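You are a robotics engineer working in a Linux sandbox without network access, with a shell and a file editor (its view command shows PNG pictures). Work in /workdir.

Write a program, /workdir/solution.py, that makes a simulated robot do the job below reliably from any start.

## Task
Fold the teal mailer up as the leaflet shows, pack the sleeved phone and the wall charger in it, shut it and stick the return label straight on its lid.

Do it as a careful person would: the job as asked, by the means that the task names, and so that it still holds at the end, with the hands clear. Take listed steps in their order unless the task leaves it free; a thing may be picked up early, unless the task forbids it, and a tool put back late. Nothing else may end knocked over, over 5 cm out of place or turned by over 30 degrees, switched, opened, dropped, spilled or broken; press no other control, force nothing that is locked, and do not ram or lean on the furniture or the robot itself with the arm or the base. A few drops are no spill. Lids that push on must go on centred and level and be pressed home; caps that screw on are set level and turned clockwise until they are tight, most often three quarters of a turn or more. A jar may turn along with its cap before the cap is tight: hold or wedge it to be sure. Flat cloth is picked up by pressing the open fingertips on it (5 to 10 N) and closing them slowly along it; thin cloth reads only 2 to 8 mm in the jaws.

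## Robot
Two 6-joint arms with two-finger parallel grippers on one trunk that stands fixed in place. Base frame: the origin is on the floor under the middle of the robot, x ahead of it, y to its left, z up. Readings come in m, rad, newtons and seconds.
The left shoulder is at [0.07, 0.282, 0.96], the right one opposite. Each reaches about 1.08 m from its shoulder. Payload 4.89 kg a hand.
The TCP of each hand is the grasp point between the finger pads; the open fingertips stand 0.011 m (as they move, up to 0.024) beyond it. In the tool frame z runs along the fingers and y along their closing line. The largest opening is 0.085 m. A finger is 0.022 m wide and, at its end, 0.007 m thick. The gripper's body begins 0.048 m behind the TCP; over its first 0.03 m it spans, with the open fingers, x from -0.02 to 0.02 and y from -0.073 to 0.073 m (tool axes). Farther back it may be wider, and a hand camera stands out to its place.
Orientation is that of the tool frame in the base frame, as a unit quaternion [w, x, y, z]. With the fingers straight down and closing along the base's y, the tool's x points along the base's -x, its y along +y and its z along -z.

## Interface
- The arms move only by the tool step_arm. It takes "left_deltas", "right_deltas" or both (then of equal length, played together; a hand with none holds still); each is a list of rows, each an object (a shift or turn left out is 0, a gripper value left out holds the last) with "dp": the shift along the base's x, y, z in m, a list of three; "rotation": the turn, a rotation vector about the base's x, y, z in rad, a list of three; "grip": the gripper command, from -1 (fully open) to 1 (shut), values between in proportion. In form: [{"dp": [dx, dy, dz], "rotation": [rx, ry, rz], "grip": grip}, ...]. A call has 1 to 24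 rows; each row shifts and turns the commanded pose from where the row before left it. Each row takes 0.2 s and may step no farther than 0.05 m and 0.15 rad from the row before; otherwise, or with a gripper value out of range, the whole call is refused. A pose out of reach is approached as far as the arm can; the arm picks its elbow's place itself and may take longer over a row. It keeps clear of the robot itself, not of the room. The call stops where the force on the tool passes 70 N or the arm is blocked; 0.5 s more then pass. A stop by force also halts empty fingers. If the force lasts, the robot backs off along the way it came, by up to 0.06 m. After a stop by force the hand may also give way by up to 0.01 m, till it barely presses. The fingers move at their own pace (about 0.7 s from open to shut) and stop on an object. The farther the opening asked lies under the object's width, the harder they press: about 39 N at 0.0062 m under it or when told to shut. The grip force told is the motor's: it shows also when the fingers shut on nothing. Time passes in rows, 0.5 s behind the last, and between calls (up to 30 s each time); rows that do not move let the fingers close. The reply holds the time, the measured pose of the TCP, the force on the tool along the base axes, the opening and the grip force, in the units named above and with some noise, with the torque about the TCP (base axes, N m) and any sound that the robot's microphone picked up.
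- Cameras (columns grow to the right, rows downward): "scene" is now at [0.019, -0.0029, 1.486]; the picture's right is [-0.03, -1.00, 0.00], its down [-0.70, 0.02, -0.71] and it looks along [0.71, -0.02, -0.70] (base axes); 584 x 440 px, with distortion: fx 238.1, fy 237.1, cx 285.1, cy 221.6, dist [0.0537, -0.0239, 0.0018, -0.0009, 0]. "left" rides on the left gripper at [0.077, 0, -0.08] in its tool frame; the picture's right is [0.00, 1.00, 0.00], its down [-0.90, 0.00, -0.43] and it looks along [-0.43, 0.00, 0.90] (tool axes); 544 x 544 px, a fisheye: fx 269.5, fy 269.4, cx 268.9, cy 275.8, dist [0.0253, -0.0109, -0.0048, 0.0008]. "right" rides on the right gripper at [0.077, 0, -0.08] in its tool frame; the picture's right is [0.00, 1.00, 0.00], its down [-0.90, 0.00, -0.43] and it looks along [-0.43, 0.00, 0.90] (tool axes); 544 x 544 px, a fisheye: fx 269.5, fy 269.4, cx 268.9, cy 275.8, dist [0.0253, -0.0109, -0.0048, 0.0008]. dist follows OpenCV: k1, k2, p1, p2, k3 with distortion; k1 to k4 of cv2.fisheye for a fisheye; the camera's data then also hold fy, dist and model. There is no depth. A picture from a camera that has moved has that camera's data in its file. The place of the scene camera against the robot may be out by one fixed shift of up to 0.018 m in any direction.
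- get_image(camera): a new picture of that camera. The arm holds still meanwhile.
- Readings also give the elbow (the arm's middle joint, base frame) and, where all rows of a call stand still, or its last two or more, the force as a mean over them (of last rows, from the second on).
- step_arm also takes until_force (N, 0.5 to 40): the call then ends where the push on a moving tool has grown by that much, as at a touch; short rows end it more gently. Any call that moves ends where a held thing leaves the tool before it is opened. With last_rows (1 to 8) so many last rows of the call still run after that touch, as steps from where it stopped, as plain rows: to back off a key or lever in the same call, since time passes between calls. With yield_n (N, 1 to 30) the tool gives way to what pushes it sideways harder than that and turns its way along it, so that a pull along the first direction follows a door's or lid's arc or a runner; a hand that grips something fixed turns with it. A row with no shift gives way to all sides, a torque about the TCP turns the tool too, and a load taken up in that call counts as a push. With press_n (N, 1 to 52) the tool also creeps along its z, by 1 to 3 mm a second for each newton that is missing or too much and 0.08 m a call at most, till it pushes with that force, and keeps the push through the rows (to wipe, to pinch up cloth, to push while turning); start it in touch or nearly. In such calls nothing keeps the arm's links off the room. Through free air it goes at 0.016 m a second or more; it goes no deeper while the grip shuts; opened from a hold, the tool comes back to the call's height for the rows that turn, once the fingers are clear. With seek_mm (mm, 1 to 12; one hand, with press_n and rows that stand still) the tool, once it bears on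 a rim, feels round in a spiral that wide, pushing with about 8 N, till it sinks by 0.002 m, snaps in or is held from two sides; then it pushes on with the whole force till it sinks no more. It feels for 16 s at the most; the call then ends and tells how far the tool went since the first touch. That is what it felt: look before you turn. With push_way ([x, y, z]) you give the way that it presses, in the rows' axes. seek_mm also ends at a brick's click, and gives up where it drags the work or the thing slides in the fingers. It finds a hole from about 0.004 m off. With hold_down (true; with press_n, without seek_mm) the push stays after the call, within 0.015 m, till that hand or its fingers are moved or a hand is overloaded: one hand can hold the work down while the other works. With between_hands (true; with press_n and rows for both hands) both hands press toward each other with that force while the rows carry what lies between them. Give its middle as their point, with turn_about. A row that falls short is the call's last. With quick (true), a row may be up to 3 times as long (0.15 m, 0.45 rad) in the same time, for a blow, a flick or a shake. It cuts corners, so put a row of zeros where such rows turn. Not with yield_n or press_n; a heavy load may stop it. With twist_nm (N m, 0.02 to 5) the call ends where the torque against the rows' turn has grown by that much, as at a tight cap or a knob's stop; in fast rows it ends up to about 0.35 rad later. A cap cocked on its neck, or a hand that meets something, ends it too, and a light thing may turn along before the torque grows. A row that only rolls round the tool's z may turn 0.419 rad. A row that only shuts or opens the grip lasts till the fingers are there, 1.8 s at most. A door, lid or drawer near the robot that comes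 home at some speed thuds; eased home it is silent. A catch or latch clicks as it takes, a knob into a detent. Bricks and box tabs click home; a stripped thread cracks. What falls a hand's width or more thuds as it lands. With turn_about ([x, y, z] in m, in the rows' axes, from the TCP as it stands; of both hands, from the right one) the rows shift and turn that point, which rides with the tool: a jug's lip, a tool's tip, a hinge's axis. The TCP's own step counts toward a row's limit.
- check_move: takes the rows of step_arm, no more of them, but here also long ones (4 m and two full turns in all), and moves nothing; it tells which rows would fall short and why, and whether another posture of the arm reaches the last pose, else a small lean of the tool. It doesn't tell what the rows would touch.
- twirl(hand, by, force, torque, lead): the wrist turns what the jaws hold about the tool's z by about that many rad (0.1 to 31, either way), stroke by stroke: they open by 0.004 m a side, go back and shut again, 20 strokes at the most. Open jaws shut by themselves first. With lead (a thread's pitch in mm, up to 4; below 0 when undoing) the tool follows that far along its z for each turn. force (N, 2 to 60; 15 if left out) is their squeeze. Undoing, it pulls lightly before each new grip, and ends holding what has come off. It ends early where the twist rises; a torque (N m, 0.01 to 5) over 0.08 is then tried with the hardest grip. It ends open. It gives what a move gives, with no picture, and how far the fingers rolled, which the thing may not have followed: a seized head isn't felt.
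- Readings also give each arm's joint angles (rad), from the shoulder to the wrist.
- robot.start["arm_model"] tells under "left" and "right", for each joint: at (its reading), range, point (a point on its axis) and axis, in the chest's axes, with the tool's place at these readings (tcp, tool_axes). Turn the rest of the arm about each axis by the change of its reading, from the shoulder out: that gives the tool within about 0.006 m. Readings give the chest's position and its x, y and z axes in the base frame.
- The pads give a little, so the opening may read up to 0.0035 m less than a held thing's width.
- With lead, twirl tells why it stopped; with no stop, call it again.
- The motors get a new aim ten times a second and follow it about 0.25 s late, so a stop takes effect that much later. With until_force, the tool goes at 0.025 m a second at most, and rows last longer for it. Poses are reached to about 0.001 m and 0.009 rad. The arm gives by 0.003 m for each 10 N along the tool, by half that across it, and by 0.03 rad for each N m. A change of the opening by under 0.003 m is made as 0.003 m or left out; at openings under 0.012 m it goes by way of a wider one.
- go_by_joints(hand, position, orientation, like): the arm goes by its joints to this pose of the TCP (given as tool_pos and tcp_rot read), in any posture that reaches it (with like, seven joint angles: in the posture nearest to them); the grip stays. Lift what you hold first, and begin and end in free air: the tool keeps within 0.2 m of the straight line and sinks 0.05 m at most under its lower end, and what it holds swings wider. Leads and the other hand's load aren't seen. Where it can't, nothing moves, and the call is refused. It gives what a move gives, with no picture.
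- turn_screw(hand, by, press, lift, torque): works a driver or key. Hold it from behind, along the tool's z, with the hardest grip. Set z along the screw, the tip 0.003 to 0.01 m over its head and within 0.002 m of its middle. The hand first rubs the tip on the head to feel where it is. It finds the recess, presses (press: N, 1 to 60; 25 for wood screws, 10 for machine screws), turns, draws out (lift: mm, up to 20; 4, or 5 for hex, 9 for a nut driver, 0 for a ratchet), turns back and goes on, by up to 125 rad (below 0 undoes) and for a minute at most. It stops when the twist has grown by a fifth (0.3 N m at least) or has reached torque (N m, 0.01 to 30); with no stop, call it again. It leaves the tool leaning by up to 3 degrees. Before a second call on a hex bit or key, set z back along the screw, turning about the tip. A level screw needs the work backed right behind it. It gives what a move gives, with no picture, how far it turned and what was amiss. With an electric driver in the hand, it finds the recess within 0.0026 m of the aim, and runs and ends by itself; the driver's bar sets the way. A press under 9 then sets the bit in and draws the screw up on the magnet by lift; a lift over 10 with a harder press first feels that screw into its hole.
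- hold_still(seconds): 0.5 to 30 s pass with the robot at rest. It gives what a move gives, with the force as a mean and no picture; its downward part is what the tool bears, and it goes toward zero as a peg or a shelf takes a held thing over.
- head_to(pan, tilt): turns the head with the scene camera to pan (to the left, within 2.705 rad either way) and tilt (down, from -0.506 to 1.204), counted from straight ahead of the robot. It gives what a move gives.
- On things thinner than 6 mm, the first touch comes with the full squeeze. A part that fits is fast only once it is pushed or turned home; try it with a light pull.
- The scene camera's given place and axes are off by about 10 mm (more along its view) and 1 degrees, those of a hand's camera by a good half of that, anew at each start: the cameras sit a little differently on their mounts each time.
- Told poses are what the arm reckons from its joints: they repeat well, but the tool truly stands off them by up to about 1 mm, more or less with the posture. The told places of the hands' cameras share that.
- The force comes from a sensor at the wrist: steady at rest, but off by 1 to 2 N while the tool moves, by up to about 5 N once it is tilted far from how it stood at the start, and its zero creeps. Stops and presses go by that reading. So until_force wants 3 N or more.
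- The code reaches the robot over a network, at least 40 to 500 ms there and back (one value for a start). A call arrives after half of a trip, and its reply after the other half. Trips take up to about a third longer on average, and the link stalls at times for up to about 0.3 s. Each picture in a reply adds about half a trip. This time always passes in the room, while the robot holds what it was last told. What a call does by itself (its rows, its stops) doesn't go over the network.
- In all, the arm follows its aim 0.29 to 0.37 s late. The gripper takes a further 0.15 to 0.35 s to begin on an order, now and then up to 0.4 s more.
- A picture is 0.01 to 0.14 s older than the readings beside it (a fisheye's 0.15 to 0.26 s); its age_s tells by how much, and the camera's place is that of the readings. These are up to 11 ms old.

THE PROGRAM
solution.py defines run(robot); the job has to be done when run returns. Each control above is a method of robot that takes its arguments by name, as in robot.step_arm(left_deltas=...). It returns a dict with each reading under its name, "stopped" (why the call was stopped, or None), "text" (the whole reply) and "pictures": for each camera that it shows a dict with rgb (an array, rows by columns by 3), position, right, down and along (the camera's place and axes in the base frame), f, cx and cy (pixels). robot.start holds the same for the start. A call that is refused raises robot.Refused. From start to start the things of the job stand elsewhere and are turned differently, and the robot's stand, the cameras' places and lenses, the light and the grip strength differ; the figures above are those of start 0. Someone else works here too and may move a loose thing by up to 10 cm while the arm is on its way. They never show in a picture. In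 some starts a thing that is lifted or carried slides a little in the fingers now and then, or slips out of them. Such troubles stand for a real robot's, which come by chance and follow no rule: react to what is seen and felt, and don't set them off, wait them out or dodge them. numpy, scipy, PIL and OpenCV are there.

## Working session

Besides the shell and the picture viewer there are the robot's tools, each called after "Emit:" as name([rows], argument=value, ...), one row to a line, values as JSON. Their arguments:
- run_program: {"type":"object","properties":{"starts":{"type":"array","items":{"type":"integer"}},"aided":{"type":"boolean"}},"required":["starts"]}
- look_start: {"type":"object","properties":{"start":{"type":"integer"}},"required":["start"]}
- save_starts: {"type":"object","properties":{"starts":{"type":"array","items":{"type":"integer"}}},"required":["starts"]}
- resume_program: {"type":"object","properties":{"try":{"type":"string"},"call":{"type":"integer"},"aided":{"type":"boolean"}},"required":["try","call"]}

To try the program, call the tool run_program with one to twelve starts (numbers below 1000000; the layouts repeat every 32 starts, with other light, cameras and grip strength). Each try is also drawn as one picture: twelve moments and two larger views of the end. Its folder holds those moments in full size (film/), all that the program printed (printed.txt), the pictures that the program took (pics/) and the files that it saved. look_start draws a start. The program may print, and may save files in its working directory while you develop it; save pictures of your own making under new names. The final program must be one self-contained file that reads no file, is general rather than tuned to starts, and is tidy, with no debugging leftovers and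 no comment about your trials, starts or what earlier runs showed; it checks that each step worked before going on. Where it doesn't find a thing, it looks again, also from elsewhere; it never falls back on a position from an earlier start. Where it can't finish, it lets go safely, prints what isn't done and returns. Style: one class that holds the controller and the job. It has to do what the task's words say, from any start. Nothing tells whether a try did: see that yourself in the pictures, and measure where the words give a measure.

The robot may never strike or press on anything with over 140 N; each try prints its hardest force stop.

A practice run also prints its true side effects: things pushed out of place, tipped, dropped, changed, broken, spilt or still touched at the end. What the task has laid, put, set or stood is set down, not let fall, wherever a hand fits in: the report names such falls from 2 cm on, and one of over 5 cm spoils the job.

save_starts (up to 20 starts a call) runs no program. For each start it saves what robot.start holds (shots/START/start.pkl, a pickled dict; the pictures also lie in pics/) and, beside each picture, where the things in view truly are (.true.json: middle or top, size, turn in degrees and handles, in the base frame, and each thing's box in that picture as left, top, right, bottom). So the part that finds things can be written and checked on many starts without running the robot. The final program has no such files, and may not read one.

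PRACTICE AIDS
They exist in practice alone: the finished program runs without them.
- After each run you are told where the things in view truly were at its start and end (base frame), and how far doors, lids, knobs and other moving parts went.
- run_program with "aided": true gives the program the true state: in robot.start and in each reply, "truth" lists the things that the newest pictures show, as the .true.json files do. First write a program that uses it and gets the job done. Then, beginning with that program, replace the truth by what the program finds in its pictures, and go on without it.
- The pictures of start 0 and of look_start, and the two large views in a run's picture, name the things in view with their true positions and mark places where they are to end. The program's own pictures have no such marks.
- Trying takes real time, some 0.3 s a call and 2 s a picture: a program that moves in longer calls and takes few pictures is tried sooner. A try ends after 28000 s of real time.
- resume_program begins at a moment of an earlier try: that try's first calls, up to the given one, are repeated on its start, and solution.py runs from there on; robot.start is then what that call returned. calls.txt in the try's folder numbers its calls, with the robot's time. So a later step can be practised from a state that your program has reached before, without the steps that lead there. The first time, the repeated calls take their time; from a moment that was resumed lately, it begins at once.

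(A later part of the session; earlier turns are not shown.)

```bash
cd /workdir && ls -la . src dev runs | head -120 && wc -l src/*.py dev/*.py
```

```text
.:
total 76
drwxr-xr-x 10 agent agent  4096 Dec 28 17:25 .
drwxr-xr-x 22 root  root   4096 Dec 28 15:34 ..
drwx------  3 agent agent  4096 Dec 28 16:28 .config
drwxr-xr-x  2 agent agent  4096 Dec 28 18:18 dev
drwxr-xr-x  2 agent agent  4096 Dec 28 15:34 pics
drwxr-xr-x 33 agent agent  4096 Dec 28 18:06 runs
drwxr-xr-x 34 agent agent  4096 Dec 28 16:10 shots
-rw-r--r--  1 agent agent 28729 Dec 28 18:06 solution.py
drwxr-xr-x  2 agent agent  4096 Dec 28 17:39 src
drwxr-xr-x  3 agent agent  4096 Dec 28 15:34 start0
drwxr-xr-x  2 agent agent  4096 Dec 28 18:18 v

dev:
total 84
drwxr-xr-x  2 agent agent  4096 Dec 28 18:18 .
drwxr-xr-x 10 agent agent  4096 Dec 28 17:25 ..
-rw-r--r--  1 agent agent  1417 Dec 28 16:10 base0.py
-rw-r--r--  1 agent agent  4992 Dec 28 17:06 base1.py
-rw-r--r--  1 agent agent   289 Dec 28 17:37 build.py
-rw-r--r--  1 agent agent  2116 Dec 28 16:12 cam.py
-rw-r--r--  1 agent agent  1186 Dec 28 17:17 geo.py
-rw-r--r--  1 agent agent  1596 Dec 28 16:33 kin.py
-rw-r--r--  1 agent agent  1843 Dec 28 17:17 layouts.py
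-rw-r--r--  1 agent agent  1746 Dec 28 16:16 lf.py
-rw-r--r--  1 agent agent 17610 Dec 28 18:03 lsim.py
-rw-r--r--  1 agent agent   617 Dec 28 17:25 lt.py
-rw-r--r--  1 agent agent   514 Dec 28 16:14 mont.py
-rw-r--r--  1 agent agent   214 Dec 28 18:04 t1.py
-rw-r--r--  1 agent agent   213 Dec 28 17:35 t2.py
-rw-r--r--  1 agent agent   416 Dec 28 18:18 t3.py

runs:
total 132
drwxr-xr-x 33 agent agent 4096 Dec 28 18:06 .
drwxr-xr-x 10 agent agent 4096 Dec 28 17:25 ..
drwxr-xr-x  4 agent agent 4096 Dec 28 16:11 003_start0
drwxr-xr-x  4 agent agent 4096 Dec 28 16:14 004_start0
drwxr-xr-x  4 agent agent 4096 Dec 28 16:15 005_start0
drwxr-xr-x  4 agent agent 4096 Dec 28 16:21 006_start0
drwxr-xr-x  4 agent agent 4096 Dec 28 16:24 007_start0
drwxr-xr-x  4 agent agent 4096 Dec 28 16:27 008_start0
drwxr-xr-x  4 agent agent 4096 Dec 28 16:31 009_start0
drwxr-xr-x  4 agent agent 4096 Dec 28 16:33 010_start0
drwxr-xr-x  4 agent agent 4096 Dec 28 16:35 011_start0
drwxr-xr-x  4 agent agent 4096 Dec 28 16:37 012_start0
drwxr-xr-x  4 agent agent 4096 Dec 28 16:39 013_start0
drwxr-xr-x  3 agent agent 4096 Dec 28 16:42 014_start0
drwxr-xr-x  3 agent agent 4096 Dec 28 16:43 015_start0
drwxr-xr-x  3 agent agent 4096 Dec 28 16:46 016_start0
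drwxr-xr-x  4 agent agent 4096 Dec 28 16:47 017_start0
drwxr-xr-x  4 agent agent 4096 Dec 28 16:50 018_start0
drwxr-xr-x  4 agent agent 4096 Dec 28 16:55 019_start0
drwxr-xr-x  4 agent agent 4096 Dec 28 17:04 020_start0
drwxr-xr-x  4 agent agent 4096 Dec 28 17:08 021_start0
drwxr-xr-x  4 agent agent 4096 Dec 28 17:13 022_start0
drwxr-xr-x  4 agent agent 4096 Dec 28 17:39 023_start0
drwxr-xr-x  4 agent agent 4096 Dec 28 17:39 023_start1
drwxr-xr-x  4 agent agent 4096 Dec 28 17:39 023_start15
drwxr-xr-x  4 agent agent 4096 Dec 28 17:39 023_start4
drwxr-xr-x  4 agent agent 4096 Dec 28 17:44 024_start0
drwxr-xr-x  4 agent agent 4096 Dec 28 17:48 024_start15
drwxr-xr-x  4 agent agent 4096 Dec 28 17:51 025_start2
drwxr-xr-x  4 agent agent 4096 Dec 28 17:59 026_start15
drwxr-xr-x  4 agent agent 4096 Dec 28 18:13 027_start0
drwxr-xr-x  4 agent agent 4096 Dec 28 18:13 027_start15
drwxr-xr-x  4 agent agent 4096 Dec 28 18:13 027_start7

src:
total 48
drwxr-xr-x  2 agent agent 4096 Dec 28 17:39 .
drwxr-xr-x 10 agent agent 4096 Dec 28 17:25 ..
-rw-r--r--  1 agent agent 2791 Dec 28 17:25 a_head.py
-rw-r--r--  1 agent agent 2783 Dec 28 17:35 b_card.py
-rw-r--r--  1 agent agent 5850 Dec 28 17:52 c_motion.py
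-rw-r--r--  1 agent agent 4993 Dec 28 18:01 d_align.py
-rw-r--r--  1 agent agent 9975 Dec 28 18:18 e_fold.py
-rw-r--r--  1 agent agent 3149 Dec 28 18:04 z_dev.py
   86 src/a_head.py
   56 src/b_card.py
  124 src/c_motion.py
   87 src/d_align.py
  207 src/e_fold.py
   53 src/z_dev.py
   31 dev/base0.py
   87 dev/base1.py
    6 dev/build.py
   46 dev/cam.py
   18 dev/geo.py
   27 dev/kin.py
   29 dev/layouts.py
   30 dev/lf.py
  201 dev/lsim.py
   13 dev/lt.py
   11 dev/mont.py
    6 dev/t1.py
    7 dev/t2.py
    9 dev/t3.py
 1134 total
```

```bash
cd /workdir && cat src/a_head.py src/b_card.py src/c_motion.py
```

```text
"""Folds the teal mailer, packs the phone and the charger, shuts the lid and labels it.

Lengths are in mm and angles in degrees.  The mailer's frame lies on the table under the
middle of its base: x to the right as seen from its front wall, y toward the lid, z up.
"""
from collections import namedtuple

import cv2
import numpy as np
from scipy.optimize import least_squares
from scipy.spatial.transform import Rotation

HANDS = ('left', 'right')
SIDE = {'left': -1, 'right': 1}
OTHER = {'left': 'right', 'right': 'left'}
X, Y, Z = np.eye(3)
TABLE = 740.0
CARD = 3.0
SHUT = 1.5          # opening at which the two fingers work as one without squeezing

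# A waypoint of the fingertips; a field left at None stays as it was.
Way = namedtuple('Way', 'tip rot gap speed wait', defaults=(None, None, None, None, 0.0))


class Failed(Exception):
    """A step did not work and cannot be made good."""


def cos(a):
    return np.cos(np.radians(a))


def sin(a):
    return np.sin(np.radians(a))


def wrap(a):
    return (a + 180.0) % 360.0 - 180.0


def unit(v):
    v = np.asarray(v, float)
    return v / np.linalg.norm(v)


def turn(axis, angle):
    return Rotation.from_rotvec(unit(axis) * np.radians(angle)).as_matrix()


def angle_between(a, b):
    return np.degrees(Rotation.from_matrix(a @ b.T).magnitude())


def tool(along, camera):
    """Tool axes with the fingers pointing `along` and the camera on the side `camera`."""
    z = unit(along)
    x = unit(np.asarray(camera, float) - z * np.dot(camera, z))
    return np.column_stack([x, np.cross(z, x), z])


def span(a, b, step):
    """Values from just after a to b, at most `step` apart."""
    return np.linspace(a, b, int(np.ceil(abs(b - a) / step - 1e-9)) + 1)[1:]


def overhang(gap):
    """How far the fingertips stand beyond the TCP at this opening."""
    return np.sqrt(57.5 ** 2 - (gap / 2 - 5.5) ** 2) - 33.0


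def posture(hand, tcp, rot):
    """Heading of the arm, the three wrist angles and the stretch (1 = straight) for a pose."""
    side = -SIDE[hand]
    wrist = tcp - 242.0 * rot[:, 2] - [60.0, 420.0 * side, 960.0]
    heading = np.arctan2(wrist[1], wrist[0]) + side * np.arcsin(min(1.0, 134.0 / np.hypot(*wrist[:2])))
    local = turn(Z, -np.degrees(heading)) @ rot @ turn(Y, 180)
    pitch, swing, roll = Rotation.from_matrix(local).as_euler('YXZ', degrees=True)
    ahead = wrist @ [np.cos(heading), np.sin(heading), 0.0] - 100.0 * cos(pitch)
    stretch = np.hypot(ahead, wrist[2] + 100.0 * sin(pitch)) / 817.0
    return np.array([np.degrees(heading), pitch, swing, roll]), stretch


def orientation(angles):
    """The tool axes that go with the angles of `posture`."""
    local = Rotation.from_euler('YXZ', angles[1:], degrees=True).as_matrix()
    return turn(Z, angles[0]) @ local @ turn(Y, 180)


def rectangle(x0, x1, y0, y1):
    return np.array([(x0, y0), (x1, y0), (x1, y1), (x0, y1)], float)


def panels():
    """The panels of the flat blank, parents first: parent, a point and the axis of the crease, outline."""
    out = {'base': (None, None, None, rectangle(-88, 88, -52.5, 52.5)),
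           'front': ('base', (0, -52.5), -X, rectangle(-84.7, 84.7, -110, -52.5)),
           'back': ('base', (0, 52.5), X, rectangle(-84.7, 84.7, 52.5, 111)),
           'lid': ('back', (0, 111), X, rectangle(-77, 77, 111, 212)),
           'flap': ('lid', (0, 212), X, np.array([(-71, 212), (71, 212), (71, 248), (67, 258), (57, 263),
                                                  (-57, 263), (-67, 258), (-71, 248)], float))}
    ear = np.array([(84.7, 55.5), (128, 55.5), (131.5, 59), (131.5, 93), (110, 107), (84.7, 108)])
    wing = np.array([(77, 113), (92, 116), (108, 127), (119, 141), (125, 155), (125, 187), (77, 204)])
    inner = np.array([(153, -49), (209, -46), (209, 46), (153, 49)])
    for hand, s in SIDE.items():
        for name, parent, outline in (('front ear', 'front', ear * [1, -1]), ('back ear', 'back', ear),
                                      ('outer', 'base', rectangle(88, 146.5, -52.5, 52.5)),
                                      ('top', hand + ' outer', rectangle(146.5, 153, -52.5, 52.5)),
                                      ('inner', hand + ' top', inner), ('wing', 'lid', wing)):
            out[f'{hand} {name}'] = (parent, (s * outline[0, 0], 0), -s * Y, outline * [s, 1.0])
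    return out


PANELS = panels()

# A thing on the table: the middle of its top, the heading of its length, and length, width and height.
Thing = namedtuple('Thing', 'top yaw size')


def flat(yaw):
    return turn(Z, yaw)[:2, :2]


def footprint(thing):
    """Points all round the outline of a thing."""
    corners = rectangle(-0.5, 0.5, -0.5, 0.5) * thing.size[:2] @ flat(thing.yaw).T + thing.top[:2]
    return np.vstack([np.linspace(a, b, 6, endpoint=False) for a, b in zip(corners, np.roll(corners, 1, 0))])


def distance_to(outline, points):
    """How far each point lies outside a convex outline; below 0 inside."""
    a, edge = outline, np.roll(outline, -1, 0) - outline
    off = points[:, None] - a
    along = np.clip((off * edge).sum(-1) / (edge * edge).sum(-1), 0, 1)
    distance = np.linalg.norm(off - along[..., None] * edge, axis=-1).min(1)
    side = edge[:, 0] * off[..., 1] - edge[:, 1] * off[..., 0]
    return np.where((side > 0).all(1) | (side < 0).all(1), -distance, distance)


def clearance(pose, points):
    """The room between the flat blank at (x, y, yaw) and the nearest of these points."""
    points = (points - pose[:2]) @ flat(pose[2])
    return min(distance_to(panel[3], points).min() for panel in PANELS.values())


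class MailerJob:
    """The controller and the job."""

    def __init__(self, robot):
        self.robot = robot
        self.now = robot.start
        self.aim = {hand: self.measured(hand) for hand in HANDS}
        self.origin, self.axes = np.zeros(3), np.eye(3)
        self.angles = {}

    # ------------------------------------------------------------------ readings

    def measured(self, hand):
        w, x, y, z = self.now[hand + '_tcp_rot']
        rot = Rotation.from_quat([x, y, z, w]).as_matrix()
        gap = float(np.clip(self.gap(hand), 0.0, 85.0))
        return Way(1000.0 * np.asarray(self.now[hand + '_tool_pos']) + overhang(gap) * rot[:, 2], rot, gap)

    def gap(self, hand):
        return 1000.0 * self.now[hand + '_opening']

    def force(self, hand):
        return np.asarray(self.now[hand + '_contact_force'], float)

    # ------------------------------------------------------------------ the mailer's frame

    def world(self, point):
        return self.origin + self.axes @ np.asarray(point, float)

    def local(self, point):
        return (np.asarray(point, float) - self.origin) @ self.axes

    def at(self, point, rot=None, gap=None, speed=None):
        """A waypoint given in the mailer's frame."""
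        return Way(self.world(point), None if rot is None else self.axes @ rot, gap, speed)

    # ------------------------------------------------------------------ motion

    def sample(self, hand, path, speed):
        """The aim after each row along a path of waypoints."""
        last, out = self.aim[hand], []
        for way in path:
            goal = Way(*(old if new is None else new for old, new in zip(last[:3], way[:3])))
            ends = [w.tip - overhang(w.gap) * w.rot[:, 2] for w in (last, goal)]
            swing = Rotation.from_matrix(goal.rot @ last.rot.T).as_rotvec()
            a, b = posture(hand, ends[0], last.rot)[0], posture(hand, ends[1], goal.rot)[0]
            by_joints = np.abs(b - a).max() > 40.0
            rows = int(np.ceil(np.linalg.norm(goal.tip - last.tip) / (0.2 * (way.speed or speed)) - 1e-6))
            rows = max(rows, int(np.ceil(np.linalg.norm(swing) / 0.145)), int(goal.gap != last.gap))
            while rows:
                part = [last]
                for t in np.arange(1, rows + 1) / rows:
                    rot = orientation(a + t * (b - a)) if by_joints else \
                        Rotation.from_rotvec(t * swing).as_matrix() @ last.rot
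                    gap = goal.gap if min(goal.gap, last.gap) < 15.0 else last.gap + t * (goal.gap - last.gap)
                    part.append(Way(last.tip + t * (goal.tip - last.tip), rot, gap))
                steps = [self.row(p, q) for p, q in zip(part, part[1:])]
                if all(np.linalg.norm(s['dp']) < 0.0495 and np.linalg.norm(s['rotation']) < 0.149 for s in steps):
                    out += part[1:]
                    break
                rows += 1
            out += [goal] * int(round(way.wait / 0.2))
            last = goal
        return out

    @staticmethod
    def row(old, new):
        shift = new.tip - overhang(new.gap) * new.rot[:, 2] - old.tip + overhang(old.gap) * old.rot[:, 2]
        row = dict(dp=(shift / 1000.0).tolist(),
                   rotation=Rotation.from_matrix(new.rot @ old.rot.T).as_rotvec().tolist())
        if new.gap != old.gap:
            row['grip'] = float(np.clip(1.0 - new.gap / 42.5, -1.0, 1.0))
        return row

    def move(self, paths, speed=240.0, touch=None):
        """Takes the hands along their paths together; tells why it stopped early, if it did."""
        aims = {hand: self.sample(hand, path, speed) for hand, path in paths.items()}
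        aims = {hand: rows for hand, rows in aims.items() if rows}
        total = max(map(len, aims.values()), default=0)
        for first in range(0, total, 24):
            count, call = min(24, total - first), {}
            for hand, rows in aims.items():
                if first < len(rows):
                    part = [self.aim[hand]] + (rows + rows[-1:] * total)[first:first + count]
                    call[hand + '_deltas'] = [self.row(p, q) for p, q in zip(part, part[1:])]
                    self.aim[hand] = part[-1]
            if touch:
                call['until_force'] = touch
            self.now = self.robot.step_arm(**call)
            stopped = self.now['stopped'] or ('out of reach' if 'out of reach' in self.now['text'] else None)
            if stopped:
                for hand in aims:
                    self.take_measured(hand)
                return stopped
        for hand in aims:
            if np.linalg.norm(self.force(hand)) < 3.0 and np.linalg.norm(self.lag(hand)) > 3.5:
                self.say('resync %s %s' % (hand, self.lag(hand)))
                self.take_measured(hand)
        return None

    def lag(self, hand):
        """How far the TCP stands short of its aim."""
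        tip, rot, gap = self.aim[hand][:3]
        return tip - overhang(gap) * rot[:, 2] - 1000.0 * np.asarray(self.now[hand + '_tool_pos'])

    def take_measured(self, hand):
        tip, rot, gap = self.measured(hand)[:3]
        keep = self.aim[hand].gap
        self.aim[hand] = Way(tip + (overhang(keep) - overhang(gap)) * rot[:, 2], rot, keep)

    def go(self, hand, path, speed=240.0, touch=None):
        return self.move({hand: path}, speed, touch)

    def grip(self, hand, gap):
        """Opens or shuts the fingers with the hand at rest, and waits for them."""
        tip, rot, old = self.aim[hand][:3]
        self.now = self.robot.step_arm(**{hand + '_deltas': [dict(grip=float(np.clip(1.0 - gap / 42.5, -1.0, 1.0)))]})
        self.aim[hand] = Way(tip + (overhang(gap) - overhang(old)) * rot[:, 2], rot, gap)
        return self.gap(hand)

    def rest(self, seconds):
        self.now = self.robot.hold_still(seconds=seconds)
```

```bash
cd /workdir && cat src/d_align.py src/e_fold.py src/z_dev.py
```

```text
    # ------------------------------------------------------------------ laying the blank ready

    def pose(self):
        return np.array([*self.origin[:2], np.degrees(np.arctan2(self.axes[1, 0], self.axes[0, 0]))])

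    def obstacles(self):
        return np.vstack([footprint(thing) for thing in self.things.values()])

    def work_pose(self):
        """Square to the table, the front wall over its edge, as near the middle as the things allow."""
        points = self.obstacles()
        for y in np.arange(-120.0, self.table_right + 165, -5):
            if clearance(np.array([self.table_front + 16, y, -90]), points) > 35:
                break
        return np.array([self.table_front + 16, y, -90])

    def drag_route(self, goal):
        """Poses from here to the goal, swerving to the right as far as the things require."""
        start, points, best = self.pose(), self.obstacles(), None
        change = np.array([*(goal - start)[:2], wrap(goal[2] - start[2])])
        t = np.linspace(0, 1, 25)[:, None]
        pivot = np.array([0.0, 50.0])
        ends = [pose[:2] + flat(pose[2]) @ pivot for pose in (start, goal)]
        for swerve in range(0, 160, 15):
            yaws = start[2] + change[2] * np.clip((t[:, 0] - 0.12 * (swerve > 0)) / (1 - 0.2 * (swerve > 0)), 0, 1)
            pivots = ends[0] + t * (ends[1] - ends[0]) - [0, swerve] * np.minimum(1, np.minimum(5 * t, 5 - 5 * t))
            route = np.array([[*(p - flat(yaw) @ pivot), yaw] for p, yaw in zip(pivots, yaws)])
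            room = [clearance(pose, points) for pose in route]
            score = min(0.0, *(np.array(room) - np.minimum(20, room[0] + 60 * t[:, 0] - 1)))
            if pivots[:, 1].min() < self.table_right + 90 and best:
                break
            if best is None or score > best[0] + 0.5:
                best = score, route
        return best[1]

    def drag_spots(self, route):
        """Two spots of the blank that stay over the table and in reach, one for each hand."""
        grid = np.array([(x, y) for x in range(-140, 141, 20) for y in range(-90, 200, 20)], float)
        for corner in rectangle(-14, 14, -14, 14):
            grid = grid[np.min([distance_to(panel[3], grid + corner) for panel in PANELS.values()], axis=0) < 0.1]
        tracks = np.array([grid @ flat(pose[2]).T + pose[:2] for pose in route])
        usable = ((tracks[..., 0] > self.table_front + 22) & (tracks[..., 1] > self.table_right + 22)).all(0)
        reach = {hand: np.linalg.norm(tracks - [60, -420 * s], axis=-1).max(0) for hand, s in SIDE.items()}
        apart = (tracks[:, :, None, 1] - tracks[:, None, :, 1]).min(0)
        score = np.minimum(apart, 190) - np.maximum(reach['left'] - 900, 0)[:, None] - np.maximum(reach['right'] - 900, 0)
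        score = score - 0.1 * np.linalg.norm((grid[:, None] + grid) / 2 - [0, 40], axis=-1)
        score[~usable], score[:, ~usable] = -1e3, -1e3
        left, right = np.unravel_index(score.argmax(), score.shape)
        return {'left': grid[left], 'right': grid[right]}, score.max()

    def drag(self, route):
        """Both hands press on the blank and slide it along as much of the route as one hold allows."""
        for count in range(len(route), 3, -2):
            spots, score = self.drag_spots(route[:count])
            if score > 120:
                break
        route = route[:count]
        down, slide, up = {}, {}, {}
        for hand, s in SIDE.items():
            rot = tool([0.25, s * 0.36, -1], [-1, 0, 0])
            track = [np.array([*(flat(pose[2]) @ spots[hand] + pose[:2]), TABLE + CARD]) for pose in route]
            rise = 11 * abs(rot[2, 0]) + 7.3 * abs(rot[2, 1])
            down[hand] = [Way(track[0] + 100 * Z, rot, SHUT), Way(track[0] + (rise + 8) * Z),
                          Way(track[0] + (rise - 7) * Z, speed=50)]
            every = max(1, int(12 * len(route) / max(1, np.abs(np.diff(route, axis=0)).sum(0) @ [1, 1, 2])))
            slide[hand] = [Way(point + (rise - 7) * Z, speed=1e4) for point in track[:0:-every][::-1]]
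            beyond = track[-1] + 3.0 * unit(track[-1] - track[-2] + 1e-6 * X)       # the arm gives by this much
            slide[hand].append(Way(beyond + (rise - 7) * Z))
            up[hand] = [Way(beyond + (rise + 8) * Z, speed=60), Way(beyond + 110 * Z)]
        self.move({hand: path[:1] for hand, path in down.items()})
        self.move({hand: path[1:] for hand, path in down.items()})
        self.say('pressed %s %s' % (spots, route[-1]))
        self.move(slide)
        self.say('slid')
        self.move(up)

    def lay_ready(self):
        goal = self.work_pose()
        for _ in range(8):
            self.find_blank()
            error = self.pose() - goal
            print('goal', goal, 'pose', self.pose())
            if abs(error[0]) < 4 and abs(error[1]) < 12 and abs(wrap(error[2])) < 2:
                return
            self.drag(self.drag_route(goal))
        raise Failed('the blank could not be laid at the edge of the table')

    # ------------------------------------------------------------------ folding

    def touching(self, point, normal, rot, **rest):
        """The waypoint at which the shut fingertips touch a face at `point`, from the side `normal`."""
        normal = np.asarray(normal, float)
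        stand_off = 11.0 * abs(rot[:, 0] @ normal) + 7.3 * abs(rot[:, 1] @ normal)
        return self.at(np.asarray(point, float) + stand_off * normal, rot, **rest)

    def behind(self, hinge, outward, angle, reach, rot, **rest):
        """The fingertips on the outer face of a panel that is folded up by `angle` about a level crease."""
        outward = np.asarray(outward, float)
        normal = sin(angle) * outward - cos(angle) * Z
        point = np.asarray(hinge, float) + reach * (cos(angle) * outward + sin(angle) * Z) + CARD / 2 * normal
        return self.touching(point, normal, rot, **rest)

    def press_path(self, spot, along, camera):
        """The path on which a hand comes down to hold the card against the table."""
        rot = tool(along, camera)
        tip = self.touching([*spot, CARD], Z, rot).tip
        rot = self.axes @ rot
        return [Way(tip + 90 * Z - 40 * rot[:, 2], rot, SHUT), Way(tip + 10 * Z), Way(tip - 12 * Z, speed=50)]

    def hold_base(self, hand):
        s = SIDE[hand]
        return self.press_path([s * 20, 4], [-s * 0.42, 0.1, -1], s * X)

    def lift_off(self, hand):
        tip, rot = self.aim[hand][:2]
        return [Way(tip + 18 * Z, speed=80), Way(tip + 100 * Z - 40 * rot[:, 2])]

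    def aside(self, hand):
        """Where a hand waits, looking at the mailer."""
        s = SIDE[hand]
        return self.at([s * 170, -10, 170], tool([-s * 0.55, 0.15, -1], [s, -0.5, 0]), SHUT)

    def change_hands(self, holder):
        """This hand takes over holding the base down, and the other goes aside."""
        other = OTHER[holder]
        self.move({other: self.lift_off(other) + [self.aside(other)], holder: [self.aside(holder)]})
        self.find_box()
        self.go(holder, self.hold_base(holder))

    def fold_walls(self):
        self.fold_back_wall()
        self.find_box()
        self.fold_front_wall()
        self.find_box()
        self.fold_ears('left')
        self.change_hands('left')
        self.fold_ears('right')
        for hand in ('right', 'left'):
            if hand == 'left':
                self.change_hands('right')
            self.find_box()
            self.raise_side_wall(hand)
            self.find_box()
            if hand == 'right':
                self.draw_walls_upright('left')
            self.lock_side_wall(hand)

    def edge(self, x):
        """Where the table's front edge runs under the mailer, at this x."""
        return (self.table_front - self.origin[0] - x * self.axes[0, 0]) / self.axes[0, 1]

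    def fold_back_wall(self):
        """The left hand tips the blank over the table's edge, so that the right one gets under the lid."""
        steep, low = (tool([0, cos(pitch), -sin(pitch)], -Y) for pitch in (55, 32))
        edge = self.edge(0)

        def tipping(angle):
            return self.touching([-20, edge - 75 * cos(angle), CARD - 75 * sin(angle)], Z, steep)

        def under_lid(angle, x=104.0):
            t = min(angle, 90) / 90
            rot = tool([-cos(20 + 12 * t), 0.25 * (1 - t), -sin(20 + 12 * t)], [0, -sin(90 * t), cos(90 * t)])
            return self.behind([x, 52.5, 1.5], Y, angle, 112, rot)

        self.move({'left': [tipping(-40)._replace(gap=SHUT), tipping(-8)],
                   'right': [self.at([190, 150, 130], None, SHUT)._replace(rot=under_lid(16).rot), under_lid(16, 165)]})
        self.go('left', [tipping(19)], 50)
        self.say('tipped')
        self.go('right', [under_lid(16)], 150)
        self.say('under')
        hold = self.touching([25, edge + 19, CARD], Z, low)
        self.go('left', [tipping(-12)._replace(speed=60), Way(hold.tip + 30 * Z, hold.rot), Way(hold.tip - 16 * Z, speed=50)])
        self.say('held')
        self.go('right', [under_lid(a) for a in span(16, 142, 12)] + [Way(wait=3.0)], 110)
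        self.say('over')
        self.go('right', [under_lid(a) for a in span(142, 62, 20)] + [under_lid(62, 170)])
        self.say('back wall')

    def fold_front_wall(self):
        def under_wall(angle):
            pitch = np.interp(angle, [0, 60], [48, 41])
            return self.behind([-35, -52.5, 1.5], -Y, angle, 45, tool([0, cos(pitch), -sin(pitch)], -Y))

        steep = tool([0, cos(55), -sin(55)], -Y)
        self.move({'left': [Way(self.aim['left'].tip + 25 * Z, speed=80), self.at([-35, -126, 30], steep, SHUT),
                            self.at([-35, -126, -26])],
                   'right': [self.at([170, 0, 150])] + self.press_path([22, 23], [-0.45, 0.16, -1], [0.2, -1, 0])})
        self.say('held')
        self.go('left', [self.at([-35, -97, -26])] + [under_wall(a) for a in span(0, 144, 12)] + [Way(wait=3.0)], 70)
        self.say('over')
        self.go('left', [under_wall(a) for a in span(144, 70, 25)] + [self.at([-60, -110, 70])], 150)
        self.say('front wall')

    def fold_ears(self, hand):
        """One finger sweeps the back ear and then the front ear round, past square."""
        s = SIDE[hand]
        finger = tool([-s * cos(35), 0, -sin(35)], -Y)
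        path = [self.at([s * 200, -60, 110], finger, SHUT)]
        for end in (1, -1):
            def behind_ear(angle, height=24.0):
                reach, behind = 34.0, 1.5 + 11 * abs(cos(angle)) + 4 * abs(sin(angle))
                return self.at([s * (84.7 + reach * cos(angle) + behind * sin(angle)),
                                end * (58.0 - reach * sin(angle) + behind * cos(angle)), height])
            path += [self.at([s * 160, end * 90, 40]), self.at([s * 117, end * 90, 24])]
            path += [behind_ear(a)._replace(speed=70) for a in span(0, 164, 21)] + [Way(wait=2.0)]
            self.go(hand, path)
            self.say('over')
            path = [behind_ear(a)._replace(speed=120) for a in span(164, 80, 30)] + [self.at([s * 150, end * 20, 50])]
        self.go(hand, path)
        self.say('ears')

    def raise_side_wall(self, hand):
        """A finger gets under the overhanging end of a side wall, raises it and bends it over the ears."""
        s = SIDE[hand]

        def finger(pitch, swing):
            return tool([-s * cos(pitch) * cos(swing), cos(pitch) * sin(swing), -sin(pitch)], [-s * 0.3, -1, 0.6 * cos(pitch)])

        y = min(self.edge(s * 195) - 20, -32)

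        def under_wall(angle):
            rot = finger(np.interp(angle, [0, 90], [30, 42]), np.interp(angle, [0, 90], [35, 20]))
            return self.behind([s * 88, np.interp(angle, [12, 40], [y, -8]), 1.5], s * X, angle, 102, rot)

        def over_ears(angle):
            rot = finger(np.interp(angle, [90, 225], [42, 68]), 20)
            return self.behind([s * 86, -8, 60], s * X, angle, 42, rot)

        start = under_wall(0)
        self.go(hand, [self.at([s * 235, y - 12, 70], None, SHUT)._replace(rot=start.rot), self.at([s * 235, y - 12, -24])])
        self.say('ready')
        self.go(hand, [self.at([s * 192, y, -24])] + [under_wall(a) for a in span(0, 90, 10)], 90)
        self.say('up')
        self.go(hand, [over_ears(a) for a in span(90, 204, 15)] + [Way(wait=2.5)], 70)
        self.say('over')
        self.go(hand, [over_ears(a) for a in span(204, 150, 27)] + [self.at([s * 110, -8, 135]), self.at([s * 190, -20, 130])], 150)
        self.say('raised')

    def draw_walls_upright(self, hand):
        """The open fingertips press on the tops of two ears and draw them together.

        Until the walls stand upright their ears are too high for a side wall to roll over them.
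        """
        s = SIDE[hand]
        rot = tool(-Z, s * X)

        def on_ears(lean, along, sink):
            height = 54.5 - max(along - 25.0, 0.0) * 14.0 / 21.5
            y, z = 52.5 + height * sin(lean) - along * cos(lean), 1.5 + height * cos(lean) + along * sin(lean)
            return self.at([s * 85.5, 0, z - sink], rot, 2 * y - 13.0)

        self.go(hand, self.lift_off(hand) + [on_ears(23, 29, -40), on_ears(23, 29, -6)])
        self.say('above ears')
        self.go(hand, [on_ears(23, 29, 9)], 40)
        self.say('on ears')
        self.go(hand, [on_ears(lean, 29, 10)._replace(speed=15) for lean in span(23, -5, 2.0)])
        self.say('drawn')
        self.go(hand, [on_ears(-5, 33, 11), Way(wait=0.6)])
        self.say('more')
        self.go(hand, [on_ears(0, 33, 10), Way(wait=0.6)])
        self.say('upright')

    def lock_side_wall(self, hand):
        """One finger holds the outer wall up from outside; the other turns the inner wall down to it."""
        s = SIDE[hand]

        def jaws(outside, inside):
            across = np.subtract(outside, inside)
            gap = np.linalg.norm(across)
            along = np.array([s * across[1], 0, -across[0]]) / gap
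            x, z = np.add(outside, inside) / 2
            return self.at([s * x, -3, z], tool(along * cos(15) + Y * sin(15), -Y), gap)

        def rolling(angle):
            inside = np.array([82 + 42 * cos(angle) - 1.5 * sin(angle), 61 + 42 * sin(angle) + 1.5 * cos(angle)])
            return jaws([89.5, min(45, inside[1])], inside)

        def wide(x, z):
            return jaws([x, z], [x - 85 * cos(58), z + 85 * sin(58)])

        self.go(hand, [wide(190, 60), wide(142, 36), wide(126, 34)._replace(speed=80)])
        self.say('straddle')
        self.go(hand, [wide(106, 41), wide(89.5, 45)], 60)
        self.say('raised')
        self.go(hand, [rolling(a) for a in span(135, 210, 10)], 40)
        self.say('half')
        self.go(hand, [rolling(a) for a in span(210, 255, 9)], 25)
        self.say('down')
        self.go(hand, [rolling(270)._replace(gap=6, speed=25), Way(wait=1.0)])
        self.say('shut')
        self.grip(hand, 30)
        self.go(hand, [Way(self.aim[hand].tip - 110 * self.aim[hand].rot[:, 2])])
        self.say('locked')


SHORT={'front wall':'F','back wall':'B','lid':'Lid','tuck flap':'Tuck'}
for s_,S_ in (('left','l'),('right','r')):
    for a_,b_ in (('front ear','FE'),('back ear','BE'),('outer wall','O'),('wall top','T'),('inner wall','I'),('lid wing','W')): SHORT[s_+' '+a_]=S_+b_
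np.set_printoptions(precision=1,suppress=True,linewidth=200)
class Spy:
    def __init__(s,r): s.r=r; s.T={}; s.start=r.start; s.Refused=r.Refused; s.note(r.start); s.n=0
    def note(s,r):
        t=r.get('truth') or []
        s.T.update({x['name']:x for x in (t['things'] if isinstance(t,dict) else t)})
    def __getattr__(s,n):
        f=getattr(s.r,n)
        def g(**kw):
            r=f(**kw); s.note(r); s.n+=1
            if n!='get_image':
                extra=[l for l in r['text'].split('\n') if l and not l.startswith(('stops so','left_','right_','clock','chest','head pan','left joints','right joints'))]
                if extra: print('   >>',' | '.join(e[:170] for e in extra))
            return r
        return g
class Dev(MailerJob):
    def __init__(s,robot):
        s.raw=robot; spy=Spy(robot); s.shown={}
        if 'left_tool_pos' not in spy.start: spy.start=spy.hold_still(seconds=0.5)
        super().__init__(spy); s.T=spy.T; s.frames=[]
        for h in HANDS:
            if s.aim[h].gap<2: s.aim[h]=s.aim[h]._replace(gap=SHUT)
    def pics(s,*cs):
        if not hasattr(type(s.raw),'report'):
            for c in cs: s.robot.get_image(camera=c)
    def true_things(s):
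        T=s.T; g=lambda n,size:Thing(np.array([*T[n]['centre'][:2],0])*1000+Z*(TABLE+size[2]),T[n]['yaw'],np.array(size,float))
        s.things={'phone':g('sleeved phone',(126,59,17)),'charger':g('wall charger',(64,36,22)),'label':g('return label',(60,85,52.5))}
        l=s.things['label']; s.things['block']=Thing(l.top+turn(Z,l.yaw)@[0,17.5,0],l.yaw,np.array([40,66,52.]))
        pad=T.get('orange silicone pad',{'centre':[.707,.423]})['centre']; s.table_front=pad[0]*1000-77; s.table_right=pad[1]*1000-800
    def find_blank(s):
        if not hasattr(type(s.raw),'report'): s.robot.get_image(camera='scene')
        s.true_frame()
    find_box=find_blank
    def true_frame(s):
        t=s.T['teal mailer']; s.origin=np.array([t['centre'][0]*1000,t['centre'][1]*1000,TABLE]); s.axes=turn(Z,t['yaw'])
        if not hasattr(s,'table_front'): s.true_things()
    def say(s,t=''):
        a={SHORT[n[12:]]:round(float(x['now'])) for n,x in s.T.items() if n[12:] in SHORT}
        ch=' '.join(f'{k}={v}' for k,v in a.items() if abs(v-s.shown.get(k,0))>=1); s.shown.update(a)
        b=s.T.get('teal mailer'); bx=''
        if b:
            d=s.local(np.array(b['centre'])*1000); dy=wrap(b['yaw']-np.degrees(np.arctan2(s.axes[1,0],s.axes[0,0])))
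            bx='box(%.0f %.0f y%.0f t%.0f)'%(d[0],d[1],dy,b['tilt'])
        hs=' '.join('%s(%.0f %.0f %.0f)F(%.0f %.0f %.0f)w%.0f'%(h[0],*s.local(s.measured(h).tip),*(s.force(h)@s.axes),s.gap(h)) for h in HANDS)
        rep=''
        if hasattr(type(s.raw),'report'): rep='\n        '+s.raw.report(); s.frames.append((t,s.raw.d.qpos.copy()))
        print('%5.1f #%d %s: %s %s %s'%(s.now['clock'],s.robot.n,t,ch,bx,hs)+rep)
```

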